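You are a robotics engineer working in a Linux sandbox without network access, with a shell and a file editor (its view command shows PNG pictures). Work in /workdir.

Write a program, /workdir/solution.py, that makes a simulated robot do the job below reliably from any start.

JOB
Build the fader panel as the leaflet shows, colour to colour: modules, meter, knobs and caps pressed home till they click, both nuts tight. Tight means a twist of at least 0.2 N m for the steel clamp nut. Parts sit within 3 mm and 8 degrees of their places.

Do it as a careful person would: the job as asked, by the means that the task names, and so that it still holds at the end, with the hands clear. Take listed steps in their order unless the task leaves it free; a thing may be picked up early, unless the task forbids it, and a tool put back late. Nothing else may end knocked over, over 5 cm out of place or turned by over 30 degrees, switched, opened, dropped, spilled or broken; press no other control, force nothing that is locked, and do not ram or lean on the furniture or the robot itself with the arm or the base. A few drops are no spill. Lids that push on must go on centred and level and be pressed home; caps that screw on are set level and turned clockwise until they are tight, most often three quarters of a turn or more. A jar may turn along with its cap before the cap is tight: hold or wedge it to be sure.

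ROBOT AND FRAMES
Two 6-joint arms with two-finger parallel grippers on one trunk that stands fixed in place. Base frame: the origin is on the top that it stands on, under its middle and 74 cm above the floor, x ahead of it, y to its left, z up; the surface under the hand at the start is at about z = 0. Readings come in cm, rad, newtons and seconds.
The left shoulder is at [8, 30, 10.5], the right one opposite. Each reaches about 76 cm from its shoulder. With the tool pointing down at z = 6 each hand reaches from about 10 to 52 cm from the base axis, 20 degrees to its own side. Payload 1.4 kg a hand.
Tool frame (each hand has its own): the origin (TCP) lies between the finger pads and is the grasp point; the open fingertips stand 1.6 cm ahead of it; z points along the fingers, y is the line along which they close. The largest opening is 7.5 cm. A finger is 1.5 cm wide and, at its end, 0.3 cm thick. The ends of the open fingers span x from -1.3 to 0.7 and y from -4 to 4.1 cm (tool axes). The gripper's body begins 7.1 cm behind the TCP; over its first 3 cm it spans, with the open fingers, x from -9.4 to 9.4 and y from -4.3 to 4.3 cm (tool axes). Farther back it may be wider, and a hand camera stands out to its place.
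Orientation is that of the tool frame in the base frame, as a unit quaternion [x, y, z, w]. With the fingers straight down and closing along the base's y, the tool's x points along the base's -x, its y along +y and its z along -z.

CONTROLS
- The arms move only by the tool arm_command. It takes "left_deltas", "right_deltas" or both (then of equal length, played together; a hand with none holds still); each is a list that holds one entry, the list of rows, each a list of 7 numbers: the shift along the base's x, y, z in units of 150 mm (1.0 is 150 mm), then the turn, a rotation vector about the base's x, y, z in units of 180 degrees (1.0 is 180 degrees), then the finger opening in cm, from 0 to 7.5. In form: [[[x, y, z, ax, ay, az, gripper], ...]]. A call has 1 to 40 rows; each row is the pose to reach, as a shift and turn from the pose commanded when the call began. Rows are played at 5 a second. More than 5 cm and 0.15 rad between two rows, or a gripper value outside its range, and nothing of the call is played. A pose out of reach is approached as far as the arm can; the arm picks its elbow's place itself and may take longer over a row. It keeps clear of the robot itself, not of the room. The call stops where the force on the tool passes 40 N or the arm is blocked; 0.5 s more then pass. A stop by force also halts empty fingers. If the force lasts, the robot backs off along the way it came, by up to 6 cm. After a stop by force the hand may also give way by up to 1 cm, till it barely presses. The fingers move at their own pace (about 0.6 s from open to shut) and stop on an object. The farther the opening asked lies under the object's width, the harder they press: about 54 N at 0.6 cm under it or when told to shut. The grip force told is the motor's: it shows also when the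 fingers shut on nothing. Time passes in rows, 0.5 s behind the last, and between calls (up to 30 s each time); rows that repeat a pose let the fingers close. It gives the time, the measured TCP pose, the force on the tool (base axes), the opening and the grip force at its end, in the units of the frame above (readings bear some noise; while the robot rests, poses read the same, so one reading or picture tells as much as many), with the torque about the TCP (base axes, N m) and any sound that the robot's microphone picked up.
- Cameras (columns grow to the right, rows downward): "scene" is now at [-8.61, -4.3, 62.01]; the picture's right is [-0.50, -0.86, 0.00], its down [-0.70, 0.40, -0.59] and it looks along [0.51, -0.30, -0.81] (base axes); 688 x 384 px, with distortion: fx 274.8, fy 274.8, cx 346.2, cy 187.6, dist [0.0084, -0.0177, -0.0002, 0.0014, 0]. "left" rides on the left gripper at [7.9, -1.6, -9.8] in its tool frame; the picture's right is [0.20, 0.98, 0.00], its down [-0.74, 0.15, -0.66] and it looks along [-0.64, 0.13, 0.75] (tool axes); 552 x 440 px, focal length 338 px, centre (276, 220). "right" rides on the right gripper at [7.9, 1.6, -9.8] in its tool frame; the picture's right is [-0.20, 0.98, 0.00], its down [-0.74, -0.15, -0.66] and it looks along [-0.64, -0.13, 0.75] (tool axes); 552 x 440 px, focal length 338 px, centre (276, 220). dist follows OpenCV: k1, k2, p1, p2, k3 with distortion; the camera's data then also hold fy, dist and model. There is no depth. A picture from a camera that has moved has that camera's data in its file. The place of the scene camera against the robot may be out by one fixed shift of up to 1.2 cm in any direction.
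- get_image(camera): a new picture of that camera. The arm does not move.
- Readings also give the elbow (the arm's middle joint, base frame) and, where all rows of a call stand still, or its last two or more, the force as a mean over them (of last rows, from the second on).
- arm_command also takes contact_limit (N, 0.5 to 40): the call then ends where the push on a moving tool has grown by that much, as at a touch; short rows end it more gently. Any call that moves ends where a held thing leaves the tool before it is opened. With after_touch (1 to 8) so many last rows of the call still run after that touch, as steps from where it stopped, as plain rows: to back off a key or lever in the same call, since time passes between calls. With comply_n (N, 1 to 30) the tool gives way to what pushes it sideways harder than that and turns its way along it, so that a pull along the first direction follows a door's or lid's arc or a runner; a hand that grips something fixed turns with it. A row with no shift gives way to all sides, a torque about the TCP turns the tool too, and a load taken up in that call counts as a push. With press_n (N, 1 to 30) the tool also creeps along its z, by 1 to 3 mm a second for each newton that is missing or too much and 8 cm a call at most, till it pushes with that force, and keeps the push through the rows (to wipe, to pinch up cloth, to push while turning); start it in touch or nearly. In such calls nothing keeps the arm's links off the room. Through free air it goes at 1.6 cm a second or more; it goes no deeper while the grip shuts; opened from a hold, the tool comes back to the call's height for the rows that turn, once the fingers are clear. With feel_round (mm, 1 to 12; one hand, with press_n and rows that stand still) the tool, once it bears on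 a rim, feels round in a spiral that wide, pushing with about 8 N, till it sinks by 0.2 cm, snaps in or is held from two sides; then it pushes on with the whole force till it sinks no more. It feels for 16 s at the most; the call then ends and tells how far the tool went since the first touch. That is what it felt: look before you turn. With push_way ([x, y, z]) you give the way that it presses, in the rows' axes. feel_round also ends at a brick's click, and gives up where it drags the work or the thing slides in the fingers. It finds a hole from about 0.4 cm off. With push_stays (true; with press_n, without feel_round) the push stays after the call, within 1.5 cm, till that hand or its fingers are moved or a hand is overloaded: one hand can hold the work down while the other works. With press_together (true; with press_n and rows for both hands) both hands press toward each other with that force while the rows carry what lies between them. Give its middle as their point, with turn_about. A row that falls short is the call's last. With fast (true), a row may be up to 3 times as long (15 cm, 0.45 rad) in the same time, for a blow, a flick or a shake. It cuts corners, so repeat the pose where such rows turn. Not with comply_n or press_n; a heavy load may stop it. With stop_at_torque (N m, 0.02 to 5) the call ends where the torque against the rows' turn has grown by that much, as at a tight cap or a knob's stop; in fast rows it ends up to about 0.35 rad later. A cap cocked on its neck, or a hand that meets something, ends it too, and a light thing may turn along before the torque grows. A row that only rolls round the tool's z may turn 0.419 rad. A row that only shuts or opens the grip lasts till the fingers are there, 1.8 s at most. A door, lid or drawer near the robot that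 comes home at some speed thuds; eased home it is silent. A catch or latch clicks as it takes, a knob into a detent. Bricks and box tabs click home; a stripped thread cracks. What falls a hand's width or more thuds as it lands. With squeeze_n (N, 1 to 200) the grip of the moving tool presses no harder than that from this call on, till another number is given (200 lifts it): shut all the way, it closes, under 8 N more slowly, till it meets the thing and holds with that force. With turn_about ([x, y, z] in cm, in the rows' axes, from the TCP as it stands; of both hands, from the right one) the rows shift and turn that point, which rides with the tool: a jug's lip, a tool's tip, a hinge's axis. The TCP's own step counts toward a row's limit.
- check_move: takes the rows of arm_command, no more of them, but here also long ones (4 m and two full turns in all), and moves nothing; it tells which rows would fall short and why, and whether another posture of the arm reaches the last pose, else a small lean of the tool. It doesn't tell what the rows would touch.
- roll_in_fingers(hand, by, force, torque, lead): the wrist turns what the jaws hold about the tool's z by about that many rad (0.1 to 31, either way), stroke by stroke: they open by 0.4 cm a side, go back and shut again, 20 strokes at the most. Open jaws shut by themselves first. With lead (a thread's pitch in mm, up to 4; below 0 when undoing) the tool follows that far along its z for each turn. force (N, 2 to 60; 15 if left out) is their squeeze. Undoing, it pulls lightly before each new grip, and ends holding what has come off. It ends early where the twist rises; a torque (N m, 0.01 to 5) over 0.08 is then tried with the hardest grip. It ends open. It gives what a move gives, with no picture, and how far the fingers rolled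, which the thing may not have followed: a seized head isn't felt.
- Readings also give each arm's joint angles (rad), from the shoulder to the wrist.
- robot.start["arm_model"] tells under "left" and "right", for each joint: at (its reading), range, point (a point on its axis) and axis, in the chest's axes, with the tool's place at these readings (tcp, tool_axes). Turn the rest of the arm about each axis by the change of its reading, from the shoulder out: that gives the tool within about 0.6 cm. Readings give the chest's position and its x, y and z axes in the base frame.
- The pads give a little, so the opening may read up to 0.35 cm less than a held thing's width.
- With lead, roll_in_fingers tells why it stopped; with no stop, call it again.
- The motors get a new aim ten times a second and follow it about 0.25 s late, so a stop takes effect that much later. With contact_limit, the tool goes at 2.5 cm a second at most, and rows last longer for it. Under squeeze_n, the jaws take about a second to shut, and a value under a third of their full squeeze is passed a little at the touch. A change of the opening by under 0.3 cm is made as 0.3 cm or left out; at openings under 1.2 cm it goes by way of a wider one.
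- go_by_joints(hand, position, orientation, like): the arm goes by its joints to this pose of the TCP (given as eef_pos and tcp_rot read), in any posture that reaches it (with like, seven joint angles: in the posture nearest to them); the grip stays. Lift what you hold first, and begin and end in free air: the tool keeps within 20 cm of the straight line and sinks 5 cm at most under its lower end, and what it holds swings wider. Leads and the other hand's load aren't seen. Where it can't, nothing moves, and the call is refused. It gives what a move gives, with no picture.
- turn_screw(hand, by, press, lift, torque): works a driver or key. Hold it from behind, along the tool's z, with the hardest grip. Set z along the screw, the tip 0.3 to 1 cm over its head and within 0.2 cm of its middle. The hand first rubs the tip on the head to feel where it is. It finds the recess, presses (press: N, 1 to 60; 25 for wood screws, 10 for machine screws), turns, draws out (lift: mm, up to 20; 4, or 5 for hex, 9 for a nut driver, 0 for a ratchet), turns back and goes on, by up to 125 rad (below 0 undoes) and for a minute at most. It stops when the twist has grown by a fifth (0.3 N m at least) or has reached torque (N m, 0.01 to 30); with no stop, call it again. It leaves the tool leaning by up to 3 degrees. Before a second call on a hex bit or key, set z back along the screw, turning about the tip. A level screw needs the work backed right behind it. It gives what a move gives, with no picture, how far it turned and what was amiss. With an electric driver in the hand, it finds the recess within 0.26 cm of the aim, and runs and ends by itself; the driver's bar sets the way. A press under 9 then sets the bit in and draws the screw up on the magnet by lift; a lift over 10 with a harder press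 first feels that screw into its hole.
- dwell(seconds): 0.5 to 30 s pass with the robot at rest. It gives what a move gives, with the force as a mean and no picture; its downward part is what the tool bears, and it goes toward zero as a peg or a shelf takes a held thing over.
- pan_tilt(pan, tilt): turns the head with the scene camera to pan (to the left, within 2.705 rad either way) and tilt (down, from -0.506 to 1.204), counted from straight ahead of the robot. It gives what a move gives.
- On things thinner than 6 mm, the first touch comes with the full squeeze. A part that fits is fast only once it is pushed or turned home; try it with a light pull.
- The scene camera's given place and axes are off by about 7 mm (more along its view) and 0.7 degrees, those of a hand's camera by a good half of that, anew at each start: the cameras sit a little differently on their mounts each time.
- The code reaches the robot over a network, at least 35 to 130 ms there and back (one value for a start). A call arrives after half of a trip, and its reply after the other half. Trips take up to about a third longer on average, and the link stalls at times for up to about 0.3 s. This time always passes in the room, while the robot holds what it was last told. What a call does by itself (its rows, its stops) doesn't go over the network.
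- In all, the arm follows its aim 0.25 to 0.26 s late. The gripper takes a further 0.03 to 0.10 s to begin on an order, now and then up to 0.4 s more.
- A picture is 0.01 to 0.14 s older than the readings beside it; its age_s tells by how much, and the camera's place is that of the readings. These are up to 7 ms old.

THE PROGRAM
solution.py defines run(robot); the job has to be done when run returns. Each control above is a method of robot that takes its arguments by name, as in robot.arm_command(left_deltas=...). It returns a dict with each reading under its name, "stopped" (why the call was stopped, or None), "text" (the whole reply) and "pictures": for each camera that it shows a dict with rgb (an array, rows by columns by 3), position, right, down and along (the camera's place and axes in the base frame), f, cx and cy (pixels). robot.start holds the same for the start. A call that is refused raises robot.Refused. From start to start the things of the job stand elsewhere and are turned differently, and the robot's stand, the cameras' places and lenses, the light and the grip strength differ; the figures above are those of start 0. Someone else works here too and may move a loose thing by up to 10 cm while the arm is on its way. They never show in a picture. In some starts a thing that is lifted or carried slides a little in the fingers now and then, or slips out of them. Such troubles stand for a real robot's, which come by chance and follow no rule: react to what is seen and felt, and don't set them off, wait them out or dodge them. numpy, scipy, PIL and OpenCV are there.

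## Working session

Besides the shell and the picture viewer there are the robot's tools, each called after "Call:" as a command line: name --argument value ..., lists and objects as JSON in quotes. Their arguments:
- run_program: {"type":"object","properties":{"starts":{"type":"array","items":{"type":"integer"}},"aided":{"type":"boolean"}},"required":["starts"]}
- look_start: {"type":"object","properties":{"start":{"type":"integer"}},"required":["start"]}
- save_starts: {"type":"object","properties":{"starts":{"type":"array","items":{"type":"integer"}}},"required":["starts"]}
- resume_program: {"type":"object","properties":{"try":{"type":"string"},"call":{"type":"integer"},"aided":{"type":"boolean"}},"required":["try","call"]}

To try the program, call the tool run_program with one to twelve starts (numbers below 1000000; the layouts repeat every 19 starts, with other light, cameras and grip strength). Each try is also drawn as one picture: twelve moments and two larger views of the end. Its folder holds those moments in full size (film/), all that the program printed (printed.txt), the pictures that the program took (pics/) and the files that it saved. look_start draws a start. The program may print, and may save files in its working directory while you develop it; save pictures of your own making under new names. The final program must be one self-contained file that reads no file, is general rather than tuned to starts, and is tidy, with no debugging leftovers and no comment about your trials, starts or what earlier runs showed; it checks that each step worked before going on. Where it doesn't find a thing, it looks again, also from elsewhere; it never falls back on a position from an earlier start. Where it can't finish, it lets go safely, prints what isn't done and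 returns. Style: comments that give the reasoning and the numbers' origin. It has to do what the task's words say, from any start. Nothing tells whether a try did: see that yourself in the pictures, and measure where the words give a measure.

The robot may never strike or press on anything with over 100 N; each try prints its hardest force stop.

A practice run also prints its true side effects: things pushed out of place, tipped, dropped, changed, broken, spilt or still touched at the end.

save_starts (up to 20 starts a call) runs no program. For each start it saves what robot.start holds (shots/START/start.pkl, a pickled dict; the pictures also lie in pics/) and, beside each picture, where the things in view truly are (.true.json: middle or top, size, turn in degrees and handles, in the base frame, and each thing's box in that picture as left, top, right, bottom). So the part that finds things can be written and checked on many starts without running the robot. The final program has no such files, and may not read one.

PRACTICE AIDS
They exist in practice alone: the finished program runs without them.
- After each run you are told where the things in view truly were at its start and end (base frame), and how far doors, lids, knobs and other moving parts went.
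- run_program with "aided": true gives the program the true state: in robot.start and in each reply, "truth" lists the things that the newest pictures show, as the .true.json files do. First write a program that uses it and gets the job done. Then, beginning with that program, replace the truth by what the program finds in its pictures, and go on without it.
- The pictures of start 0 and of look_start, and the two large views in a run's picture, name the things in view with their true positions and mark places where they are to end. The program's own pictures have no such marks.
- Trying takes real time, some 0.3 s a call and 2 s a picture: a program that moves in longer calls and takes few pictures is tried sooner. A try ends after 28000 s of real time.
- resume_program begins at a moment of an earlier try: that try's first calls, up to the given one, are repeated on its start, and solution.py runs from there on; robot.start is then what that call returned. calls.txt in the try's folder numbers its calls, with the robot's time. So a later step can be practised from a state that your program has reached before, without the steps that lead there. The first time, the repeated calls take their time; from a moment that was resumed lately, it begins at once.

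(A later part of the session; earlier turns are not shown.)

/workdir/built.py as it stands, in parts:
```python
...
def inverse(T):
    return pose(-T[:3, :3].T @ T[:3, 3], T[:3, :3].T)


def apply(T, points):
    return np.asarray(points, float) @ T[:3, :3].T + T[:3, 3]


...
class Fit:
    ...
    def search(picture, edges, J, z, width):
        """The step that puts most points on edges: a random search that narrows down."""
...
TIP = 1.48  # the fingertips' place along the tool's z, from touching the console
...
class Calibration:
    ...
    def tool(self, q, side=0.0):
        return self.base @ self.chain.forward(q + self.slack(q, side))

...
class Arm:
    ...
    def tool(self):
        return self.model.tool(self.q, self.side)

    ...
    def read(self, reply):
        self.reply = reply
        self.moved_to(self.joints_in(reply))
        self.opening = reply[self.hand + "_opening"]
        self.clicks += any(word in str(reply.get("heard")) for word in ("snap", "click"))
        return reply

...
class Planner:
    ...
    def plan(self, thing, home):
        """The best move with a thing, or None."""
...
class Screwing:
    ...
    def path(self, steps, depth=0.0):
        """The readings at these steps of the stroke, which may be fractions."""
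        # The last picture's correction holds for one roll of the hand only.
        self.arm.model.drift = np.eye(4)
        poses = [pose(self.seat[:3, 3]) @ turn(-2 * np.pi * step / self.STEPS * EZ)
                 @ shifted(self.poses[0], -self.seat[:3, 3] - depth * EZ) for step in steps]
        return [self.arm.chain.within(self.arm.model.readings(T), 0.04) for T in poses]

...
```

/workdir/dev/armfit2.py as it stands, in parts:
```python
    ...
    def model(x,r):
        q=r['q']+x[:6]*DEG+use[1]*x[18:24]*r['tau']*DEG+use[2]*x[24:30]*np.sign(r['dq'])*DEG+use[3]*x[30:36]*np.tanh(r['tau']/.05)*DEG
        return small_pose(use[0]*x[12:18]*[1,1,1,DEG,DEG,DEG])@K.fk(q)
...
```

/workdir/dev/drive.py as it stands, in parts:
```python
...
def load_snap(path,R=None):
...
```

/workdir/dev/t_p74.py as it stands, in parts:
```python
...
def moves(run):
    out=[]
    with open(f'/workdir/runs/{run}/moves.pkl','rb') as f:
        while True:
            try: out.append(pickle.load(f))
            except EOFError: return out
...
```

```bash
cd /workdir; cat src/j_job.py; cat src/HEAD.txt
```

```text
from i_hands import *

# ---------------------------------------------------------------------------
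# Putting the parts in.
# ---------------------------------------------------------------------------


class Fitter(Hands):
    # Where a part is aimed at each try, in units of its play: later tries search round the best guess.
    SEARCH = [np.zeros(3)] * 4 + [(1 + k / 8) * rotation(2.4 * k * EZ)[0] for k in range(12)]
    PRESSES = (13, 20, 27, 33)  # N: push fits take up to about 25, and a call stops at 40

    def aim(self, arm, T):
        """Brings the load just above T, by the pictures. Returns its height over it."""
        load, kind = arm.load, arm.load.thing.kind
        reach = np.abs(kind.feet).max(axis=0) + 1e-6
        # A small part may lean a little, which leaves the last corrections to the wrist with its shorter lever.
        twist = np.minimum(np.array([0.1 / reach[1], 0.1 / reach[0], 0.7 * kind.play / reach.max()]),
                           (2.0 if kind.small else 1.3) * DEG)
        for attempt in range(8):
            self.watch(arm)
            if not load.firm:
                raise Trouble(f"the {load.thing} has shifted in the fingers")
            point = load.hold[:3, 3]
            height = (arm.tool @ load.hold)[2, 3] - T[2, 3]
            landing = arm.model.tool(arm.lowered(arm.here, point, height)) @ load.hold
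            astray = np.linalg.norm((apply(landing, kind.feet) - apply(T, kind.feet))[:, :2], axis=1)
            miss = max(astray.max() / kind.play, np.abs(gap(T, landing)[3:5] / twist[:2]).max() / 1.8)
            say('  aim', round(miss, 1), round(height, 2), gap(T, landing)[:2], gap(T, landing)[3:] / DEG)  # DEV
            # The joints stick and slip by about a millimetre, so the wish for precision is eased by and by.
            if 0.1 < height < 1.0 and miss < 1 + 0.15 * attempt or attempt == 7:
                return height
            q = arm.reaches(T @ inverse(load.hold), 0.015)
            if q is None:
                raise Trouble(f"the {load.thing} sits too badly in the fingers")
            goal = arm.model.tool(arm.lowered(q, point, -np.clip(height, 0.45, 0.65)))
            if np.linalg.norm(gap(arm.tool, goal)[:3]) > 1.0:
                self.glide(arm, goal)
            arm.settle(goal, (0.8 * kind.play, 0.8 * kind.play, 0.3), twist, point, tries=4)

    def gauge(self, arm):
        """The picture and pose of a load that bears on something, and the height of its highest foot."""
        drift = arm.model.drift
        picture = self.watch(arm, pressing=True)
        T, arm.model.drift = arm.tool @ arm.load.hold, drift
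        return picture, T, apply(T, arm.load.thing.kind.feet)[:, 2].max()

    def push(self, arm, T, force):
        """Pushes the load, which is about at T, straight down."""
        q = arm.model.readings(T @ inverse(arm.load.hold))
        arm.command([arm.pushing(arm.here if q is None else q, arm.load.hold[:3, 3], force)], free=False)

    def enter(self, arm, brim, height):
        """Lowers the load on its recess or post. False if it stays on top."""
        load, kind = arm.load, arm.load.thing.kind
        # Commanded 7 mm past the brim, the arm presses with about 5 N if the part doesn't go in.
        arm.follow([arm.lowered(arm.here, load.hold[:3, 3], share * (height + 0.7)) for share in (0.5, 1)], free=False)
        picture, T, top = self.gauge(arm)
        say(' ## dip', kind.name, gap(brim, T)[:3], round(top - kind.brim, 2), gap(brim, T)[3:] / DEG, arm.force, round(load.farther, 2))  # DEV
        if kind.small and top > kind.brim - 0.25 and np.linalg.norm(gap(brim, T)[:2]) < 2 * kind.play:
            self.push(arm, brim, 12)
            picture, T, top = self.gauge(arm)
            say(' ## firm', kind.name, gap(brim, T)[:3], round(top - kind.brim, 2), gap(brim, T)[3:] / DEG, arm.force)  # DEV
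        if top < kind.brim - 0.25:
            return True
        if kind.small and picture.anchored:
            load.touches(picture, T, kind.brim)
        return False

    def slide_home(self, arm, target, clicks):
        """Takes a load that has entered all the way down. False if it sticks or doesn't click."""
        load, kind = arm.load, arm.load.thing.kind
        end = shifted(target, THREAD * EZ) if kind is NUT else target
        if kind not in CAPS:
            arm.follow(arm.line(shifted(end, -0.15 * EZ) @ inverse(load.hold), 0.6) or [arm.here], free=False)
            self.push(arm, end, 4)
            _, T, top = self.gauge(arm)
            say(' ## slid', kind.name, gap(end, T)[:3], round(top - end[2, 3], 2), gap(end, T)[3:] / DEG, arm.force)  # DEV
            # The catch of a push fit begins 2 mm above its seat.
            if top > end[2, 3] + {BAR: 0.3, NUT: 0.45}.get(kind, 0.6):
                return False
            if kind is NUT and top < end[2, 3] - 0.33:
                # Only when it is upside down does it slide past the start of the thread.
                self.rise(arm, self.HOVER)
                load.turn_over()
                raise Trouble("the nut is upside down")
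        if kind not in (BAR, NUT):
            for force in self.PRESSES:
                if arm.clicks == clicks and not arm.reply["stopped"]:
                    self.push(arm, target, force)
                    say('  press', force, arm.force)  # DEV
            if not arm.aim_known:
                arm.relax()
            self.push(arm, target, 1)
            picture, T, top = self.gauge(arm)
            say(' ## home', kind.name, arm.hand, gap(target, T)[:3], round(top - kind.seat, 2), gap(target, T)[3:] / DEG, 'cam', picture.camera[:3, :3].T @ gap(target, T)[:3], round(load.farther, 2))  # DEV
            if arm.clicks == clicks or top > kind.seat + 0.35:
                return False
            if kind.small and picture.anchored:
                load.touches(picture, T, kind.seat)
                self.farther.setdefault((arm.hand, kind), []).append(load.farther)
        return True

    def put_in(self, arm, target):
        load = arm.load
        thing, kind = load.thing, load.thing.kind
        brim = shifted(target, (kind.brim - kind.seat) * EZ)
        self.travel(arm, raised(arm, arm.model.readings(brim @ inverse(load.hold)), 1.6))
        obstacles, stuck = self.planner.obstacles(), 0
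        for offset in self.SEARCH:
            height = self.aim(arm, shifted(brim, kind.play * offset))
            if stuck == 3 or not obstacles.admit(shifted(target, 0.3 * EZ) @ inverse(load.hold), arm.opening + 0.4, 0):
                break
            above, clicks = arm.lowered(arm.here, load.hold[:3, 3], height - 0.55), arm.clicks
            if not self.enter(arm, brim, height):
                arm.follow([above], free=False)
            elif self.slide_home(arm, target, clicks) or not self.draw_out(arm, above):
                self.let_go(arm, load.width + RELEASE)
                return self.confirm(arm, thing, shifted(target, THREAD * EZ) if kind is NUT else target)
            else:
                stuck += 1
        raise Trouble(f"the {thing} doesn't go in")

    def draw_out(self, arm, above):
        """Takes the load back up. False if it stays at its seat against that pull: then a click went unheard."""
        kind = arm.load.thing.kind
        arm.follow(arm.line(arm.model.tool(above), 0.6) or [above], free=False)
        return kind in (BAR, NUT) or self.gauge(arm)[2] > kind.seat + 0.2

    def confirm(self, arm, thing, target):
        """Checks that a part has stayed in its place after the fingers have left."""
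        bench = self.bench
        for again in (False, True):
            if again:
                arm = self.view(apply(target, thing.kind.mark), [picture])
            picture = self.look(arm)
            T = inverse(picture.camera) @ target
            scatter = spread(T, (0.05, 0.05, 0.2), 1.0 * DEG)
            fit = best_fit(picture, thing.shape, T, scatter, bench.screens(picture), tries=2)
            miss = gap(target, picture.camera @ fit.T)
            say(' confirm', thing, round(fit.support, 2), fit.count, miss[:3], miss[3:] / DEG)  # DEV
            if fit.support > 0.4 and np.abs(miss[:3]).max() < 0.35:
                bench.seat(thing, target)
                return thing
        bench.leads.append((apply(target, thing.kind.middle), thing.colour or thing.kind))
        raise Trouble(f"the {thing} hasn't stayed in its place")


# ---------------------------------------------------------------------------
# The nuts.
# ---------------------------------------------------------------------------

THREAD = 0.6  # a nut slides down its stud until it is this far above the bar
PITCH = 0.1  # and then sinks by this much with each turn


class Screwing:
    """A nut on its stud, and the stroke with which an arm turns it: tool poses, clockwise round its axis."""

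    STEPS = 48  # to a full turn
    PAD = np.array([0.05, 0, 1.0])  # the point between the pads that is on the nut's axis
    WIDE = 4.6  # the opening that clears the nut on the quick way back
    # N m as read. The joints' friction adds up to 0.1 to the 0.2 that is asked for; the grip slips at 0.8.
    SNUG, TIGHT = 0.28, 0.48

    def __init__(self, job, nut, arm):
        self.job, self.nut, self.heights, self.turns = job, nut, [THREAD], 0.0
        self.seat = pose((*nut.pose[:2, 3], NUT.seat), nut.pose[:3, :3])
        obstacles, best = job.planner.obstacles(nut), -np.inf
        for other, pitch in itertools.product(job.arms, PITCHES[2:-2]):
            R = turned(tool_pose(np.zeros(3), 0, pitch)[:3, :3], self.STEPS)[::-1]
            # The fingertips pass 4 mm over the bar.
            poses = pose(self.seat[:3, 3] + 0.88 * EZ - R @ self.PAD, R)
            readings = other.model.rough_readings(poses)
            good = other.chain.leeway(readings) > 0.07
            good[good] = [obstacles.room(other, q, self.WIDE) > 0.1 for q in readings[good]]
            runs = np.cumprod([np.roll(good, -k) for k in range(self.STEPS)], axis=0).sum(axis=0)
            merit = runs.max() - abs(pitch) / (4 * DEG) + 4 * (other is arm)
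            if runs.max() > 4 and merit > best:
                best, self.arm, self.poses = merit, other, np.roll(poses, -np.argmax(runs), axis=0)[:runs.max()]
        if best == -np.inf:
            raise Trouble("there is no room to turn the nut")
        say(' ring', self.arm.hand, len(self.poses), round(np.degrees(np.arccos(-self.poses[0][2, 2]))))  # DEV

    @property
    def height(self):
        """Over the bar. One picture tells it to a millimetre, so the last five are carried on by the turns."""
        return float(np.median(self.heights[-5:]))

    def path(self, steps, depth=0.0):
        """The readings at these steps of the stroke, which may be fractions."""
        # The last picture's correction holds for one roll of the hand only.
        self.arm.model.drift = np.eye(4)
        poses = [pose(self.seat[:3, 3]) @ turn(-2 * np.pi * step / self.STEPS * EZ)
                 @ shifted(self.poses[0], -self.seat[:3, 3] - depth * EZ) for step in steps]
        return [self.arm.chain.within(self.arm.model.readings(T), 0.04) for T in poses]

    def take_hold(self, force):
        """Brings the open fingers to the stroke's beginning, measures the nut's height and grips it."""
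        arm, job = self.arm, self.job
        if np.linalg.norm(apply(arm.tool, self.PAD) - self.seat[:3, 3] - EZ) > 1.5:
            q = self.path([0])[0]
            job.travel(arm, raised(arm, q, job.HOVER), self.WIDE)
            arm.follow([raised(arm, q, height) for height in (2.4, 1.8, 1.2, 0.6)] + [q])
            job.verify(arm)
        else:
            arm.set_grip(self.WIDE)
            step = np.argmax(np.einsum("nij,ij->n", self.poses[:, :3, :3], arm.tool[:3, :3]))
            arm.follow(self.path(np.linspace(step, 0, step // 3 + 2)[1:]), free=False, fast=True)
            job.verify(arm)
            arm.rest()
        picture = job.look(arm)
        T = inverse(picture.camera) @ self.nut.pose
        fit = best_fit(picture, self.nut.shape, T, spread(T, (0.04, 0.04, 0.25), 1 * DEG), tries=2)
        if fit.support > 0.5 and picture.anchored:
            self.heights.append((picture.camera @ fit.T)[2, 3] - NUT.seat)
        say('  nut', round(fit.support, 2), round(self.heights[-1], 2), round(self.height, 2), apply(arm.model.mount @ fit.T, (0, 0, 0.75)))  # DEV
        job.bench.seat(self.nut, shifted(self.seat, max(self.height, 0) * EZ))
        arm.settle(self.poses[0], (0.3, 0.3, 0.2), 4 * DEG, self.PAD, tries=2)
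        arm.set_grip(0, squeeze_n=force)
        if abs(arm.opening - 2.45) > 0.35:
            raise Trouble("the fingers aren't on the nut")

    def turn(self, first, last, depth=0.0, **options):
        """Turns the gripped nut from one step to another. Returns the clockwise twist that it then bears."""
        arm = self.arm
        rows = int(np.ceil(abs(last - first) / (3 if options.get("fast") else 1)))
        arm.follow(self.path(np.linspace(first, last, rows + 1)[1:], depth), free=False, **options)
        say('  turn', round(last, 1), arm.reply[arm.hand + '_wrist_torque'], arm.force, arm.opening)  # DEV
        self.job.verify(arm)
        turns = (last - first) / self.STEPS
        self.heights, self.turns = [height - PITCH * turns for height in self.heights], self.turns + turns
        return arm.reply[arm.hand + "_wrist_torque"][2]

    def run_down(self):
        """Spins the nut to two turns above the bar with a light grip, which slips before it can strain the thread."""
        for _ in range(9 * self.STEPS // len(self.poses)):
            # Once the thread has taken, the count of turns is a second guard against going too far.
            if self.height < 0.25 or self.height < 0.42 and self.turns > 4.4:
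                return
            self.take_hold(12)
            # While the thread has yet to take, the nut is turned slowly and pushed down with about 3 N.
            starting = self.height > THREAD - 0.06
            self.turns = min(self.turns, 1.0) if starting else self.turns
            self.turn(0, len(self.poses) - 1, 0.15 * (self.height > THREAD - 0.1), fast=not starting)
        raise Trouble("the nut doesn't go down")

    def tighten(self, limit):
        """Turns the nut with the hardest grip, in steps that get shorter as the twist grows, until it bears limit."""
        for _ in range(6 * self.STEPS // len(self.poses)):
            self.take_hold(200)
            at, step = 0.0, 0.5
            while at + step <= len(self.poses) - 1:
                twist, at = self.turn(at, at + step), at + step
                if twist >= limit:
                    if self.height > 0.32:
                        raise Trouble("the nut jams above the bar")
                    self.heights = [0.0] * 5
                    return
                step = 0.5 if twist > 0.3 else 1 if twist > 0.14 else min(2 * step, 4)
        raise Trouble("the nut doesn't get tight")

    def screw(self, limit=None):
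        """Runs the nut down and, given a twist, tightens it; then the hand leaves."""
        for left in (3, 2, 1, 0):
            try:
                self.run_down()
                if limit:
                    self.tighten(limit)
                return
            except Trouble as trouble:
                say('TROUBLE', trouble)  # DEV
                if not left:
                    raise
                print("Trying again:", trouble)
            finally:
                self.job.let_go(self.arm, self.WIDE)


# ---------------------------------------------------------------------------
# The job.
# ---------------------------------------------------------------------------


class Job(Fitter):
    def __init__(self, robot):
        super().__init__(robot)
        self.done, self.nuts, self.tight = set(), [], False

    def install(self, kind, colour, home):
        """Fetches a part and puts it in; one that lies badly is first laid down better. False if that fails."""
        troubles = 0
        for _ in range(12):
            try:
                arm = self.take(kind, colour, home)
                target = self.planner.way_home(arm, home) if arm.load.origin.direct and arm.load.firm else None
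                if target is None:
                    self.lay_down(arm, home)
                    continue
                thing = self.put_in(arm, target)
            except (Trouble, self.robot.Refused) as trouble:
                say('TROUBLE', trouble)  # DEV
                print("Trying again:", trouble)
                self.free_hands(home)
                troubles += 1
                if troubles == 5:
                    break
                continue
            if kind is NUT:
                self.nuts.append(Screwing(self, thing, arm))
                self.robot.snapshot(self, 'screw')  # DEV
                self.nuts[-1].screw(Screwing.SNUG if len(self.nuts) == 2 else None)
            return True
        return False

    def work(self):
        if self.bench is None:  # DEV
            self.survey()
        for step in STEPS:
            # A part that fails gets another turn after the others of its step.
            for part in step * 2:
                kind, colour, x, y = part
                if part not in self.done:
                    self.robot.snapshot(self, f'{colour} {kind.name}')  # DEV
                    if self.install(kind, colour, self.bench.console @ flat_pose(x, y, kind.seat)):
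                        self.done.add(part)
            if not self.done.issuperset(step):
                raise Trouble("the leaflet's next step can't be begun")
            if len(self.nuts) == 2 and not self.tight:
                # Only now that both are down: one nut alone would lever the bar up over the modules' edge.
                for nut in self.nuts:
                    nut.screw(Screwing.TIGHT)
                self.tight = True

    def withdraw(self):
        """Leaves both hands empty and clear of the work."""
        if self.bench:
            self.free_hands(self.bench.console)
            for arm in self.arms * 2:
                if not arm.parked:
                    with contextlib.suppress(Trouble):
                        self.park(arm)

    def undone(self):
        names = [f"{colour or ''} {kind.name}".strip() for step in STEPS for kind, colour, *place in step
                 if (kind, colour, *place) not in self.done]
        return names + ["tightening the nuts"] * (not self.tight)


def run(robot):
    job = Job(robot)
    try:
        job.work()
    except (Trouble, robot.Refused) as trouble:
        print("Stopped:", trouble)
    finally:
        job.withdraw()
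    print("Not done: " + ", ".join(job.undone()) if job.undone() else "The panel is built.")
"""Builds the fader panel: four modules, the meter, the clamp bar with its two nuts, knobs and caps.

The arms' readings are off by up to a centimetre and the parts fit to half a millimetre, so
the work goes by the hand cameras. Edge models of the console and the parts are fitted to
their pictures. Sightings of the console calibrate each arm; over the console, one picture
shows both the held part and its place, which takes the arm's errors out of the aim.

Each part is looked at from close by, taken, aimed, dipped to see whether it enters, pressed
until it clicks, and looked at once more after the fingers have left. A part that lies on its
side, or that no arm can take straight to its place, is first laid down better.
"""
```

```bash
cd /workdir; python dev/t_p74.py 2>&1 | head -70; grep -n "out of reach" runs/050_start*/dev.txt | cut -c1-230 | head -40; cat dev/stub.py | head -80
```

```text
[-0.269  0.131  0.15   3.148 -0.325  0.249] [ 1.471 -0.442 -0.585]
827 29 q0 [ 1.487 -0.234  2.068  1.442  1.686  0.618] q1 [ 1.826 -0.367  2.351  1.199  1.627 -0.627] [-1.65 -2.66 16.17]
    first aim [(5.8, 'foot5', [0.3, 2.15, 2.6]), (6.3, 'mast', [-11.2, -6.6, -10.0])] 
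    last aim [(1.4, 'foot5', [0.4, -2.05, 0.1]), (1.8, 'foot3.5', [0.4, -2.05, 0.1])] 
    q1 [(1.5, 'foot5', [0.4, -2.05, 0.1]), (2.3, 'foot3.5', [0.3, -2.15, 2.6])] 
    true [(0.1, 'foot5', [0.4, -2.05, 0.1]), (0.6, 'foot3.5', [0.3, -2.15, 2.6])] [(0.6, 'foot5', [0.4, -2.05, 0.1]), (1.1, 'foot3.5', [0.3, -2.15, 2.6])]
830 8 q0 [ 1.826 -0.367  2.351  1.199  1.627 -0.627] q1 [ 1.826 -0.367  2.351  1.199  1.627 -0.627] [-1.5 -2.9 16.7]
    first aim [(1.1, 'foot5', [0.4, -2.05, 0.1]), (1.5, 'foot3.5', [0.4, -2.05, 0.1])] 
    last aim [(1.3, 'foot5', [0.1, -2.85, -3.9]), (1.4, 'sh', [8.4, -1.8, -11.1])] 
    q1 [(1.5, 'foot5', [0.4, -2.05, 0.1]), (2.3, 'foot3.5', [0.3, -2.15, 2.6])] 
    true [(0.1, 'foot5', [0.4, -2.05, 0.1]), (0.6, 'foot3.5', [0.3, -2.15, 2.6])] [(0.6, 'foot5', [0.4, -2.05, 0.1]), (1.1, 'foot3.5', [0.3, -2.15, 2.6])]
832 1 q0 [ 1.824 -0.377  2.349  1.204  1.627 -0.627] q1 [ 1.826 -0.342  2.339  1.213  1.627 -0.628] [-1.2 -1.5  8. ]
    first aim [(1.5, 'foot2', [0.4, -2.05, 0.1]), (1.5, 'foot5', [0.1, -2.85, -3.9])] 
    last aim [(1.5, 'foot2', [0.4, -2.05, 0.1]), (1.5, 'foot5', [0.1, -2.85, -3.9])] 
    q1 [(1.5, 'foot5', [0.4, -2.05, 0.1]), (2.2, 'foot3.5', [0.3, -2.15, 2.6])] 
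    true [(0.2, 'foot5', [0.4, -2.05, 0.1]), (0.5, 'foot3.5', [0.3, -2.15, 2.6])] [(0.7, 'foot5', [0.4, -2.05, 0.1]), (1.1, 'foot3.5', [0.3, -2.15, 2.6])]
834 1 q0 [ 1.827 -0.346  2.337  1.216  1.627 -0.628] q1 [ 1.829 -0.325  2.332  1.22   1.63  -0.625] [-0.6 -0.4  5.6]
    first aim [(1.4, 'drum', [-11.2, 6.6, -10.0]), (1.4, 'foot2', [0.4, -2.05, 0.1])] 
    last aim [(1.4, 'drum', [-11.2, 6.6, -10.0]), (1.4, 'foot2', [0.4, -2.05, 0.1])] 
    q1 [(1.5, 'foot5', [0.4, -2.05, 0.1]), (2.1, 'foot3.5', [0.3, -2.15, 2.6])] 
    true [(0.2, 'foot5', [0.4, -2.05, 0.1]), (0.5, 'foot3.5', [0.3, -2.15, 2.6])] [(0.7, 'foot5', [0.3, -2.15, 2.6]), (1.1, 'foot3.5', [0.3, -2.15, 2.6])]
836 1 q0 [ 1.831 -0.328  2.33   1.222  1.63  -0.623] q1 [ 1.834 -0.365  2.346  1.208  1.632 -0.623] [-1.3  0.3  6.5]
    first aim [(1.2, 'foot5', [0.1, -2.85, -3.9]), (1.4, 'foot2', [0.4, -2.05, 0.1])] 
    last aim [(1.2, 'foot5', [0.1, -2.85, -3.9]), (1.4, 'foot2', [0.4, -2.05, 0.1])] 
    q1 [(1.5, 'foot5', [0.4, -2.05, 0.1]), (2.2, 'foot3.5', [0.3, -2.15, 2.6])] 
    true [(0.2, 'foot5', [0.4, -2.05, 0.1]), (0.6, 'foot3.5', [0.3, -2.15, 2.6])] [(0.7, 'foot5', [0.4, -2.05, 0.1]), (1.2, 'foot3.5', [0.3, -2.15, 2.6])]
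838 1 q0 [ 1.833 -0.367  2.346  1.211  1.634 -0.623] q1 [ 1.833 -0.367  2.344  1.211  1.634 -0.623] [-0.08 -0.91  2.74]
    first aim [(1.5, 'foot5', [0.4, -2.05, 0.1]), (2.3, 'foot3.5', [0.3, -2.15, 2.6])] 
    last aim [(1.5, 'foot5', [0.4, -2.05, 0.1]), (2.3, 'foot3.5', [0.3, -2.15, 2.6])] 
    q1 [(1.5, 'foot5', [0.4, -2.05, 0.1]), (2.2, 'foot3.5', [0.3, -2.15, 2.6])] 
    true [(0.2, 'foot5', [0.4, -2.05, 0.1]), (0.6, 'foot3.5', [0.3, -2.15, 2.6])] [(0.7, 'foot5', [0.3, -2.15, 2.6]), (1.2, 'foot3.5', [0.3, -2.15, 2.6])]
0
738 [-0.019  0.072  2.435  1.229  1.665  0.642] [0.21 1.17 1.29] axis in tool [[-0.25, 0.39, 2.39], [0.07, 0.05, 1.7], [0.38, -0.29, 1.01]] y [ 0.449  0.792 -0.414] z [-0.551 -0.119 -0.826] [(1.0, 'sh', [0.1, -2.7, -3.9]), (1.1, 'foot0.5', [0.3, -2.0, 2.6])]
740 [-0.019  0.066  2.435  1.234  1.676  0.637] [1.11 0.73 3.11] axis in tool [[-0.2, 0.64, 2.42], [0.11, 0.3, 1.74], [0.43, -0.05, 1.05]] y [ 0.441  0.794 -0.419] z [-0.55  -0.13  -0.825] [(0.9, 'sh', [0.1, -2.7, -3.9]), (1.0, 'foot2', [0.3, -2.0, 2.6])]
runs/050_start74/dev.txt:486:831 1192s    ! arm_command None ["left hand out of reach, approached as far as the arm can: row 1 (row 1: the arm would meet the robot's body; short by 0.4 cm and 0.035 rad)"]
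runs/050_start74/dev.txt:487:833 1194s    ! arm_command stopped in row 2 (left hand): the force on the tool passed its limit at 46 N (the readings are from after the stop) (hand on the robot's body); the commanded pose is now the 
runs/050_start74/dev.txt:489:837 1200s    ! arm_command stopped in row 2 (left hand): the force on the tool passed its limit at 40 N (the readings are from after the stop) (hand on the robot's body); the commanded pose is now the 
runs/050_start82/dev.txt:232:400 516s    ! arm_command None ["right hand out of reach, approached as far as the arm can: row 1 (row 1: the arm can't take that pose from this posture; short by 0.0 cm and 0.07 rad)"]
runs/050_start82/dev.txt:245:422 545s    ! arm_command None ["right hand out of reach, approached as far as the arm can: row 1 (row 1: the arm can't take that pose from this posture; short by 0.0 cm and 0.052 rad)"]
runs/050_start82/dev.txt:254:438 566s    ! arm_command None ["right hand out of reach, approached as far as the arm can: row 1 (row 1: the arm can't take that pose from this posture; short by 0.0 cm and 0.052 rad)"]
runs/050_start82/dev.txt:259:446 576s    ! arm_command None ["right hand out of reach, approached as far as the arm can: row 1 (row 1: the arm can't take that pose from this posture; short by 0.0 cm and 0.052 rad)"]
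runs/050_start82/dev.txt:264:454 586s    ! arm_command None ["right hand out of reach, approached as far as the arm can: row 1 (row 1: the arm can't take that pose from this posture; short by 0.0 cm and 0.052 rad)"]
runs/050_start82/dev.txt:273:472 609s    ! arm_command None ["right hand out of reach, approached as far as the arm can: row 1 (row 1: the arm can't take that pose from this posture; short by 0.0 cm and 0.052 rad)"]
import os; os.environ['OPENBLAS_NUM_THREADS']='1'
import sys; sys.path[:0]=['/workdir/dev','/workdir/src']
from drive import run
```

```bash
cd /workdir; grep -n "bite" src/c_models.py; grep -n "^KNOB\|^NUT\|^KEY\|^FADER" -A6 src/c_models.py | head -70; grep -n "TROUBLE" runs/050_start*/dev.txt | cut -c1-200
```

```text
188:    bite    how far past that middle the fingertips may go
195:    def __init__(self, name, shape_of, mark, turns, rests, grips, bite, seat, brim, foot, play):
204:        self.bite, self.seat, self.brim, self.play = bite, seat, brim, play
234:NUT = Kind("nut", nut_shape, (0, 0, 1.3), 24, [SIDE_Y, OVER],
235-           round_grips(0.8, 2.52) + [((0, 0, 0.65), EZ, 1.3)], 0.9, PANEL + 0.88, STUD_TOP, (0, 0), 0.07)
236:KNOB = Kind("knob", knob_shape, (0, 0, 1.22), 24, [SIDE_Y, OVER],
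237-            round_grips(0.83, 1.6) + [((0, 0, 0.83), EZ, 1.66)], 0.9, 4.98, 5.82, (0, 0), 0.06)
238:FADER = Kind("fader cap", fader_shape, (0, 0, 0.65), 2, [SIDE_X, SIDE_Y, OVER],
239-             [((0, 0, 0.65), axis, width) for axis, width in ((EY, 1.4), (EX, 2.4), (EZ, 1.3))],
240-             0.9, 4.92, 5.65, (0.6, 0.3), 0.08)
241:KEY = Kind("keycap", key_shape, (0, 0, 0.55), 4, [SIDE_Y, OVER],
242-           [((0, 0, 0.55), axis, width) for axis, width in ((EY, 1.9), (EX, 1.9), (EZ, 1.1))],
243-           0.9, 4.94, 5.5, (0.4, 0.4), 0.055)
244-CAPS = (KNOB, FADER, KEY)
245:NUT_OVER = pose(1.66 * EZ, rotation(OVER))  # turns a nut over and leaves its head where it is
246-CONSOLE = console_shape()
247-
248-# (kind, colour, x, y in the console's frame), step by step as the leaflet shows them.
249-STEPS = [[(MODULE, colour, 0, y) for colour, y in BAY_Y.items()],
250-         [(METER, None, METER_X, METER_Y)],
251-         [(BAR, None, STUD_X, 0)],
runs/050_start74/dev.txt:491:841 1204s TROUBLE the fingers didn't get the red fader cap as planned
runs/050_start79/dev.txt:626:1016 1362s TROUBLE the fingers didn't get the yellow keycap as planned
runs/050_start80/dev.txt:269:481 655s TROUBLE the nut has left the fingers
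runs/050_start80/dev.txt:596:1022 1277s TROUBLE the green knob sits too badly in the fingers
runs/050_start80/dev.txt:723:1231 1598s TROUBLE the red keycap has left the fingers
runs/050_start81/dev.txt:431:745 1043s TROUBLE the fingers didn't get the red knob as planned
runs/050_start81/dev.txt:441:760 1075s TROUBLE no sure way to take the red knob
runs/050_start81/dev.txt:465:811 1175s TROUBLE no sure way to take the red knob
runs/050_start81/dev.txt:490:864 1287s TROUBLE no sure way to take the red knob
runs/050_start81/dev.txt:514:918 1398s TROUBLE no sure way to take the red knob
runs/050_start81/dev.txt:607:1071 1614s TROUBLE no sure way to take the red knob
runs/050_start81/dev.txt:630:1121 1719s TROUBLE no sure way to take the red knob
runs/050_start81/dev.txt:654:1175 1822s TROUBLE no sure way to take the red knob
runs/050_start81/dev.txt:675:1217 1923s TROUBLE no sure way to take the red knob
runs/050_start81/dev.txt:693:1250 1990s TROUBLE no sure way to take the red knob
runs/050_start82/dev.txt:88:175 262s TROUBLE the fingers didn't get the blue module as planned
runs/050_start83/dev.txt:86:168 272s TROUBLE the fingers didn't get the blue module as planned
runs/050_start83/dev.txt:463:768 1016s TROUBLE the fingers aren't on the nut
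runs/050_start83/dev.txt:577:945 1216s TROUBLE the fingers didn't get the yellow knob as planned
```

```bash
cd /workdir; sed -n 478,512p runs/050_start74/dev.txt | cut -c1-260; sed -n 420,445p runs/050_start81/dev.txt | cut -c1-260; sed -n 452,470p runs/050_start83/dev.txt | cut -c1-220; cat dev/ed.py
```

```text
822 1170s    look left 0.84 916 3.0 [-0.12  0.02 -0.04] [ 0.03  0.23 -0.04]
822 1170s  confirm green knob 0.94 29 [-0.   -0.01  0.05] [ 0.23 -0.08 -0.  ]
822 1170s ===== red fader cap cpu 60
822 1170s  plan red fader cap [ 8.08 17.65  0.63] 0 0.03 True ('left', True, 4.8, 14, 3.0)
825 1180s    look left free 0.0 0
825 1180s  plan red fader cap [ 8.1  17.35  0.62] 0 0.05 True ('left', True, 2.8, 6, 3.5)
830 1191s    look left free 0.0 0
830 1191s  plan red fader cap [ 8.05 17.13  0.63] 0 0.03 True ('left', True, 2.5, 6, 3.5)
831 1192s    ! arm_command None ["left hand out of reach, approached as far as the arm can: row 1 (row 1: the arm would meet the robot's body; short by 0.4 cm and 0.035 rad)"]
833 1194s    ! arm_command stopped in row 2 (left hand): the force on the tool passed its limit at 46 N (the readings are from after the stop) (hand on the robot's body); the commanded pose is now the measured one ["left hand out of reach, approached as far as
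835 1197s    ! arm_command stopped in row 2 (left hand): the force on the tool passed its limit at 52 N (the readings are from after the stop) (hand on the robot's body); the commanded pose is now the measured one []
837 1200s    ! arm_command stopped in row 2 (left hand): the force on the tool passed its limit at 40 N (the readings are from after the stop) (hand on the robot's body); the commanded pose is now the measured one ["left hand out of reach, approached as far as
837 1200s  at pick [0.18 0.8  5.22] [-1.3  0.3  6.5]
841 1204s TROUBLE the fingers didn't get the red fader cap as planned
841 1204s  inspect [ 8.05 17.13  0.63]
844 1212s    look left free 0.0 0
844 1212s  plan red fader cap [ 8.12 17.24  0.63] 0 0.03 True ('left', True, 3.5, 13, 3.0)
847 1218s    look left free 0.0 0
847 1218s  plan red fader cap [ 8.1  17.36  0.59] 0 0.04 True ('left', True, 3.6, 13, 3.0)
852 1224s  at pick [ 0.01 -0.04  0.12] [ 0.  -1.4 -0.7]
853 1225s  gripped 1.35 1.4
856 1227s    look left free 0.0 0 load 0.87 [0.26 0.07 1.55] [-0.18  1.81  0.35]
859 1234s    look left 0.88 780 1.6 [ 0.01  0.01 -0.04] [ 0.12 -0.04 -0.02] load 0.85 [0.32 0.05 1.44] [-0.23  0.59  0.37]
859 1234s   aim 0.5 1.83 [ 0.03 -0.  ] [1.94 0.2  0.2 ]
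862 1236s    look left 0.88 710 2.2 [ 0.04 -0.03 -0.03] [-0.   -0.04  0.14] load 0.92 [0.31 0.05 1.46] [-0.25  0.73  0.4 ]
862 1236s   aim 0.8 0.56 [ 0.06 -0.01] [ 0.3  -0.23  0.63]
864 1238s    look left 0.88 636 0.3 [ 0.03 -0.01  0.03] [ 0.07 -0.21  0.13] load 0.95 [0.31 0.05 1.47] [-0.16  0.65  0.32]
864 1238s  ## dip fader cap [ 0.04  0.03 -0.27] -0.26 [ 0.67 -0.19  0.83] [-1.2  1.7 -0.1] 0.0
865 1239s    ! arm_command None ['heard: snap']
865 1239s   press 13 [ 0.1 -2.2 16.3]
867 1240s    look left 0.87 619 0.2 [-0.06 -0.01 -0.02] [0.07 0.01 0.09] load 0.95 [0.33 0.04 1.41] [-0.09  0.08  0.35]
867 1240s  ## home fader cap left [ 0.02  0.   -0.09] -0.08 [ 0.45 -0.76  0.52] cam [-0.   -0.04  0.08] 0.0
872 1244s    look left 0.88 838 1.9 [ 0.   -0.08 -0.01] [-0.08 -0.04  0.  ]
872 1244s  confirm red fader cap 0.98 55 [-0.01  0.   -0.03] [-0.53  0.15  0.91]
872 1244s ===== yellow fader cap cpu 62
724 1005s    look right 0.83 445 1.6 [ 0.02 -0.03  0.02] [ 0.01 -0.02  0.06]
724 1005s   nut 0.81 0.07 0.0 [ 0.04 -0.08  0.94]
726 1007s   turn 0.5 [0.38, -0.28, 0.67] [-3.2 -4.5 -1.6] 2.38
730 1012s ===== red knob cpu 51
730 1012s  plan red knob [ 14.72 -22.19   0.76] 0 0.07 True ('right', True, 1.5, 12, 3.2)
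733 1022s    look right free 0.95 51
733 1022s  plan red knob [ 11.94 -28.18   0.87] 0 0.07 True ('right', True, 9.6, 34, 3.2)
738 1032s    look right free 0.0 0
738 1032s  plan red knob [ 12.02 -28.24   0.83] 0 0.07 True ('right', True, 9.1, 34, 3.2)
740 1038s  at pick [-0.07  0.01 -0.03] [0.21 1.17 1.29]
741 1039s  gripped 0.0 1.6
745 1043s TROUBLE the fingers didn't get the red knob as planned
745 1043s  inspect [ 12.02 -28.24   0.83]
751 1058s    look left 0.86 79 1.5 [-0.03  0.07 -0.07] [0.14 0.05 0.02]
751 1058s  plan red knob [ 10.42 -28.59   0.79] 90 0.18 False None
754 1064s    look left free 0.82 25
754 1064s  plan red knob [ 10.48 -28.52   0.79] 90 0.17 False None
757 1070s    look left free 0.9 57
757 1070s  plan red knob [ 10.47 -28.53   0.79] 90 0.15 False None
760 1075s    look left free 0.87 53
760 1075s  plan red knob [ 10.51 -28.57   0.79] 90 0.14 False None
760 1075s TROUBLE no sure way to take the red knob
760 1075s  inspect [ 12.02 -28.24   0.83]
763 1081s    look left free 0.85 54
763 1081s  inspect [ 10.38 -28.48   0.79]
766 1087s    look left 0.84 85 1.1 [-0.01  0.05  0.  ] [0.04 0.01 0.03]
747 988s   nut 0.76 0.06 0.06 [0.09 0.04 1.27]
750 991s   turn 0.5 [0.05, 0.27, 0.04] [-3.  -2.   1.6] 2.48
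751 992s   turn 1.5 [0.09, -0.25, 0.1] [-3.7 -2.1 -1.1] 2.48
752 993s   turn 3.5 [0.1, -0.14, 0.03] [-4.4 -0.1 -0.8] 2.48
753 995s   turn 7.5 [0.11, 0.01, 0.12] [-4.4 -0.3  0.1] 2.48
754 996s   turn 11.5 [0.09, 0.29, 0.25] [-2.5  0.4 -0.2] 2.48
755 997s   turn 12.5 [0.09, 0.15, 0.27] [-2.7 -0.8 -0.4] 2.48
756 998s   turn 13.5 [-0.01, -0.11, 0.26] [-4.5 -0.6  0.3] 2.48
757 999s   turn 14.5 [-0.15, 0.03, 0.33] [-3.7  0.3  0.2] 2.48
766 1014s    look right 0.72 377 2.1 [0.01 0.02 0.  ] [-0.02 -0.04  0.18]
766 1014s   nut 0.73 0.21 0.23 [ 0.02 -0.25  0.79]
768 1016s TROUBLE the fingers aren't on the nut
776 1027s    look right 0.77 346 1.3 [-0.03 -0.01  0.02] [-0.03  0.    0.08]
776 1027s   nut 0.75 0.22 0.22 [0.2  0.06 1.  ]
778 1029s   turn 0.5 [0.26, -0.24, 0.08] [-4.9 -3.2 -1.1] 2.48
779 1030s   turn 1.5 [0.03, 0.05, 0.05] [-3.4 -3.4 -1.5] 2.48
780 1031s   turn 3.5 [-0.07, 0.18, 0.05] [-2.8 -2.8  0.2] 2.48
781 1032s   turn 7.5 [0.14, -0.15, 0.05] [-5.  -3.  -1.5] 2.48
784 1035s     rest [  0.   0.   0.  -7.   0. -59.]
def sub(path, old, new, count=1):
    t=open(path).read()
    assert t.count(old)>=1, ('missing', old[:60])
    assert count!=1 or t.count(old)==1, ('several', old[:60])
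    open(path,'w').write(t.replace(old,new))
def between(path, a, b, new):
    t=open(path).read()
    assert t.count(a)==1, ('a', t.count(a), a[:60])
    i=t.index(a); j=t.index(b,i+len(a)) if b else len(t)
    open(path,'w').write(t[:i]+new+t[j:])
```

```bash
cd /workdir; grep -h "out of reach" runs/04[3-9]_start*/dev.txt | sed -E 's/^[0-9]+ [0-9]+s//' | sed -E 's/[0-9.]+ cm and [0-9.]+ rad//' | cut -c1-200 | sort | uniq -c | sort -rn | head -20; cat dev/drive.py | head -120
```

```text
     15     ! arm_command None ["left hand out of reach, approached as far as the arm can: row 1 (row 1: the arm would meet the robot's body; short by )"]
     12     ! arm_command None ["right hand out of reach, approached as far as the arm can: row 1 (row 1: the arm would meet the robot's body; short by )"]
      5     ! arm_command None ["right hand out of reach, approached as far as the arm can: row 1 (row 1: the arm can't take that pose from this posture; short by )"]
      2     ! arm_command None ["right hand out of reach, approached as far as the arm can: row 40 (row 40: the arm would meet the robot's body; short by )"]
      2     ! arm_command None ["right hand out of reach, approached as far as the arm can: row 4 (row 4: the arm would meet the robot's body; short by )"]
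      2     ! arm_command None ["right hand out of reach, approached as far as the arm can: row 2 (row 2: the arm would meet the robot's body; short by )"]
      2     ! arm_command None ["left hand out of reach, approached as far as the arm can: row 1 (row 1: the arm can't take that pose from this posture; short by )"]
      1     ! arm_command None ['left hand out of reach, approached as far as the arm can: row 35 (row 35: the arm would meet the other arm; short by )']
      1     ! arm_command None ['left hand out of reach, approached as far as the arm can: row 34 (row 34: the arm would meet the other arm; short by )']
      1     ! arm_command None ['left hand out of reach, approached as far as the arm can: row 29 (row 29: the arm would meet the other arm; short by )']
      1     ! arm_command None ['left hand out of reach, approached as far as the arm can: row 28 (row 28: the arm would meet the other arm; short by )']
      1     ! arm_command None ['left hand out of reach, approached as far as the arm can: row 25 (row 25: the arm would meet the other arm; short by )']
      1     ! arm_command None ['left hand out of reach, approached as far as the arm can: row 20 (row 20: the arm would meet the other arm; short by )']
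      1     ! arm_command None ["right hand out of reach, approached as far as the arm can: row 22 (row 22: the arm would meet the robot's body; short by )"]
      1     ! arm_command None ["right hand out of reach, approached as far as the arm can: row 18 (row 18: the arm would meet the robot's body; short by )"]
      1     ! arm_command None ["left hand out of reach, approached as far as the arm can: row 4 (row 4: the arm would meet the robot's body; short by )"]
      1     ! arm_command None ["left hand out of reach, approached as far as the arm can: row 30 (row 30: the arm would meet the robot's body; short by )"]
      1     ! arm_command None ["left hand out of reach, approached as far as the arm can: row 2 (row 2: the arm would meet the robot's body; short by )"]
      1     ! arm_command None ["left hand out of reach, approached as far as the arm can: row 17 (row 17: the arm would meet the robot's body; short by )"]
      1     ! arm_command None ["left hand out of reach, approached as far as the arm can: row 16 (row 16: the arm would meet the robot's body; short by )"]
import sys; sys.path[:0]=['/workdir/dev','/workdir/src']
from j_job import *
import base, pickle, traceback, json, copyreg, os
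np.set_printoptions(precision=2,suppress=True,linewidth=200,legacy='1.25')
def extra(r): return [l for l in r['text'].split('\n') if not l.startswith(('left_','right_','left joints','right joints','chest','head ','time','stops so far','stopped in'))]
KINDS={k.name:k for k in (MODULE,METER,BAR,NUT,KNOB,FADER,KEY)}
class P(pickle.Pickler):
    def persistent_id(s,o):
        if isinstance(o,Kind): return ('kind',o.name)
        if isinstance(o,Rec): return ('robot',)
        if isinstance(o,Picture): return ('pic',o.camera)
        if isinstance(o,(Shape,Fit)): return ('none',)
class U(pickle.Unpickler):
    def find_class(s,m,n): return super().find_class('j_job' if m=='i_job' else m,n)
    def persistent_load(s,p): return KINDS[p[1]] if p[0]=='kind' else s.robot if p[0]=='robot' else None
def load_snap(path,R=None):
    u=U(open(path,'rb')); u.robot=R; job=u.load(); B=job.bench; B.frame=CONSOLE.moved(B.console)
    for t in B.things: t.shape=t.kind.shapes[t.colour]; t.views=[]
    for t in B.things:
        if t.seated and t.kind is not NUT: t.pose[2,3]=t.kind.seat
    B.rebuild()
    if not hasattr(B,'leaflet'): B.leaflet=(-30,20)
    if not hasattr(B,'leaflet'): B.leaflet=(-30,20)
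    N=Bench(B.console,B.leaflet); B.blocks=N.blocks
    if len(N.cells)!=len(B.cells): B.cells=N.cells; job.views={}
    B.room=room_solids(B.console,B.leaflet,flat_pose(*(sum(a.model.value[Calibration.FOOT][:2] for a in job.arms)*0.4),0))
    B.missed=getattr(B,'missed',None); job.shunned=getattr(job,'shunned',[])
    if not hasattr(job.planner,'failed'): job.planner.failed=[]
    for s in getattr(job,'nuts',[]): s.turns=getattr(s,'turns',0)
    for a in job.arms:
        if a.load: a.load.thing.shape=a.load.thing.kind.shapes[a.load.thing.colour]
    if not hasattr(job,'done'):
        job.farther={}; job.nuts=[]; job.tight=False; job.done=set()
        for a in job.arms: a.clicks=0; del a.model.sightings[12:]
        for st in STEPS:
            for p in st:
                if any(t.seated and t.kind is p[0] and t.colour==p[1] for t in B.things): job.done.add(p)
    return job
class Rec:
    def __init__(s,robot,n=0): s.r=robot; s.start=robot.start; s.Refused=robot.Refused; s.n=n; s.truth={}; s.t=0; base.REC=s
    def snapshot(s,job,name):
        keep=[a.reply for a in job.arms]
        for a in job.arms: a.reply={k:v for k,v in a.reply.items() if k!='pictures'}
        with open(f'snap_{s.n}.pkl','wb') as f: P(f).dump(job)
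        say('=====',name,'cpu',round(time.process_time()))
        if name==open('/workdir/dev/stop.txt').read().strip(): raise Trouble('dev stop')
    def __getattr__(s,name):
        f=getattr(s.r,name)
        def g(**kw):
            s.n+=1; r=f(**kw); s.t=r.get('time_s',s.t)
            for t in r.get('truth') or []: s.truth[t['name']]=t
            if name=='get_image' and 'heard' in r['text']+str(r.keys()): say('   ! picture heard',r.get('heard'))
            if name not in('get_image','check_move') and (extra(r) or r['stopped']): say('   !',name,r['stopped'],extra(r))
            return r
        return g
_look=Scout.look
def look(self,arm,*a,**k):
    p=_look(self,arm,*a,**k)
    with open('looks.pkl','ab') as f: pickle.dump(dict(n=self.robot.n,hand=arm.hand,camera=p.camera,mount=arm.model.mount,opening=arm.opening,anchored=p.anchored,console=self.bench.console,q=arm.q,force=arm.force,
        load=arm.load and (arm.load.thing.kind.name,arm.load.thing.colour,arm.load.hold,arm.load.usual),things=[(t.kind.name,t.colour,t.pose,t.seated,t.doubt) for t in self.bench.things]),f)
    return p
Scout.look=look
_cmd=Arm.command
def command(self,aims,free=True,**o):
    rec=dict(n=self.robot.n,hand=self.hand,aim0=self.aim.copy(),q0=self.q.copy(),side0=self.side.copy(),aims=np.array(aims),free=free,known=self.aim_known,leads=self.leads.copy(),t0=self.robot.t,o=o)
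    r=_cmd(self,aims,free,**o); rec.update(q1=self.q.copy(),t1=self.robot.t,force=self.force,tau=self.chain.weight_torque(self.q),stopped=r['stopped'])
    with open('moves.pkl','ab') as f: pickle.dump(rec,f)
    return r
Arm.command=command
def run(robot):
    R=Rec(robot)
    if robot.start['time_s']<1: job=Job(R)
    else:
        run,n,*rest=open('/workdir/dev/resume.txt').read().split(); R.n=int(n); job=load_snap(f'/workdir/runs/{run}/snap_{n}.pkl',R)
        if rest:
            import importlib; Job.work=importlib.import_module(rest[0]).experiment
    try:
        try: job.work()
        except Trouble as t: say('STOPPED',t,traceback.format_exc()); print('STOPPED',t)
        job.withdraw()
        say('UNDONE',job.undone(),'cpu',round(time.process_time())); print('UNDONE',job.undone())
    except Exception: say(traceback.format_exc()); print(traceback.format_exc()[-600:])
```

```bash
cd /workdir; cat > dev/t_cant.py <<'E'
import os; os.environ['OPENBLAS_NUM_THREADS']='1'
import sys; sys.path[:0]=['/workdir/dev','/workdir/src']
from drive import *
import glob,re
from t_p74 import moves
for d in sorted(glob.glob('/workdir/runs/0[345]*_start*')):
    run=os.path.basename(d)
    if run<'037' or not os.path.exists(d+'/moves.pkl') or not os.path.exists(d+'/dev.txt'): continue
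    L=open(d+'/dev.txt').read().split('\n'); plan=None; M=None; snap=None
    for i,l in enumerate(L):
        if '=====' in l: snap=l.split()[0]
        if ' plan ' in l: plan=l
        if ' gripped ' in l and plan and 'module' not in plan and 'bar' not in plan and 'meter' not in plan:
            if M is None: M={m['n']:m for m in moves(run)}
            n=int(l.split()[0]); m=M.get(n-1)
            if m is None: continue
            try: job=load_snap(f'{d}/snap_{snap}.pkl')
            except Exception as e: continue
            arm=[a for a in job.arms if a.hand==m['hand']][0]; T=arm.model.tool(m['q0'])
            cant=np.degrees(np.arcsin(T[2,1]))
            if abs(cant)>7:
                mid=np.array([float(x) for x in re.search(r'\[(.*?)\]',plan).group(1).split()])
                nxt=next((x for x in L[i+1:i+14] if 'TROUBLE' in x),'')
                print(run,n,re.search(r'plan (.*?) \[',plan).group(1),plan.split(']')[1].split()[0],'cant %.0f tilt %.0f'%(cant,np.degrees(np.arccos(-T[2,2]))),'bite %.2f'%(TIP-apply(inverse(T),mid)[2]),l.split('gripped')[1],nxt[-50:])
E
timeout 550 python dev/t_cant.py
```

```text
037_start23 779 red knob 0 cant 12 tilt 13 bite 0.17  1.48 1.6 
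037_start23 848 blue knob 0 cant 24 tilt 24 bite -0.16  1.56 1.6 
037_start26 1029 blue knob 90 cant 24 tilt 26 bite -0.11  1.35 1.6 
037_start26 1248 blue fader cap 29 cant 10 tilt 37 bite 0.61  1.35 1.4 
037_start30 997 green knob 90 cant -12 tilt 26 bite 0.08  1.44 1.6 
037_start30 1189 red fader cap 90 cant -12 tilt 21 bite -0.11  1.25 1.3 
037_start33 1172 green keycap 25 cant -14 tilt 23 bite -0.19  1.85 1.9 
037_start34 1094 blue fader cap 31 cant 13 tilt 22 bite 0.18  1.35 1.4 
042_start35 1219 red knob 0 cant -12 tilt 12 bite 0.20  1.46 1.6 
042_start35 1328 blue knob 0 cant -12 tilt 12 bite 0.30  1.46 1.6 
042_start36 931 red fader cap 0 cant 12 tilt 13 bite 0.01  1.37 1.4 
042_start42 827 red knob 0 cant 12 tilt 13 bite 0.18  1.47 1.6 
042_start42 898 blue knob 0 cant 24 tilt 25 bite -0.13  1.46 1.6 
042_start42 1275 green keycap 90 cant 13 tilt 27 bite -0.06  1.82 1.9 
042_start43 1057 green fader cap 90 cant -11 tilt 26 bite 0.43  1.36 1.4 
042_start43 1080 green fader cap 90 cant -12 tilt 27 bite 0.51  1.36 1.4 UBLE the green fader cap isn't seen in the fingers
043_start39 934 red fader cap 0 cant -12 tilt 14 bite 0.01  2.38 2.4 
043_start40 1141 green keycap 0 cant -12 tilt 12 bite -0.05  1.9 1.9 ROUBLE the green keycap has shifted in the fingers
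043_start41 1105 yellow keycap 41 cant -20 tilt 27 bite 0.15  1.84 1.9 
043_start45 872 blue knob 90 cant 12 tilt 14 bite 0.19  1.55 1.6 
043_start45 1071 blue fader cap 26 cant 12 tilt 27 bite 0.72  1.33 1.4 
043_start54 705 red knob 0 cant 12 tilt 14 bite 0.21  1.48 1.6 
043_start54 778 blue knob 0 cant -12 tilt 12 bite 0.32  1.48 1.6 
044_start1 568 blue knob 90 cant -25 tilt 25 bite -0.30  0.0 1.6 LE the fingers didn't get the blue knob as planned
044_start1 815 red fader cap 0 cant -12 tilt 17 bite -0.06  2.44 2.4 57s TROUBLE the red fader cap has left the fingers
044_start1 1513 green fader cap 90 cant 12 tilt 26 bite -0.24  2.31 2.4 
044_start10 1137 red fader cap 90 cant -12 tilt 32 bite -0.11  1.35 2.4 he fingers didn't get the red fader cap as planned
044_start10 1163 red fader cap 90 cant -12 tilt 33 bite 0.34  1.35 1.4 
044_start11 1135 green knob 90 cant -12 tilt 13 bite 0.21  1.49 1.6  2179s TROUBLE the green knob has left the fingers
044_start11 1176 green knob 90 cant 12 tilt 27 bite -0.16  1.46 1.6 
044_start3 1185 red keycap 90 cant -12 tilt 26 bite 0.07  1.86 1.9 
044_start3 1246 yellow keycap 45 cant -26 tilt 31 bite 0.23  1.83 1.9 93s TROUBLE the yellow keycap has left the fingers
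044_start3 1426 blue keycap 90 cant -12 tilt 27 bite -0.29  1.83 1.9 
045_start47 1209 green keycap 31 cant -21 tilt 27 bite 0.07  1.86 1.9 
045_start48 828 blue knob 0 cant -12 tilt 14 bite -0.02  1.54 1.6 
045_start52 1369 green keycap 27 cant -16 tilt 24 bite -0.22  1.82 1.9 
045_start53 1037 blue fader cap 29 cant 26 tilt 26 bite 0.27  2.34 2.4 
045_start55 1201 red fader cap 0 cant 12 tilt 13 bite 0.04  1.33 1.4 
049_start65 1014 red knob 90 cant -12 tilt 27 bite 0.00  1.47 1.6 
049_start65 1101 blue knob 0 cant -12 tilt 17 bite 0.04  1.47 1.6 
050_start72 1076 blue fader cap 30 cant 26 tilt 27 bite 0.24  2.35 2.4 
050_start73 769 red knob 0 cant 12 tilt 13 bite 0.15  1.5 1.6 
050_start73 836 blue knob 0 cant -12 tilt 13 bite 0.20  1.47 1.6 
050_start74 853 red fader cap 0 cant 12 tilt 13 bite -0.18  1.35 1.4 
050_start77 900 red fader cap 0 cant 12 tilt 17 bite -0.06  2.32 2.4 
050_start79 1012 yellow keycap 41 cant -25 tilt 34 bite 0.38  0.0 1.9 he fingers didn't get the yellow keycap as planned
050_start79 1036 yellow keycap 90 cant -12 tilt 16 bite 0.44  1.05 1.1 
050_start80 784 red knob 0 cant 12 tilt 13 bite 0.10  1.48 1.6 
050_start80 861 blue knob 0 cant 24 tilt 26 bite -0.19  1.52 1.6 
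050_start81 741 red knob 0 cant -24 tilt 34 bite -0.25  0.0 1.6 BLE the fingers didn't get the red knob as planned
050_start83 994 blue knob 90 cant 24 tilt 24 bite -0.06  1.45 1.6 
050_start83 1195 blue fader cap 25 cant 11 tilt 27 bite 0.33  1.35 1.4 
```

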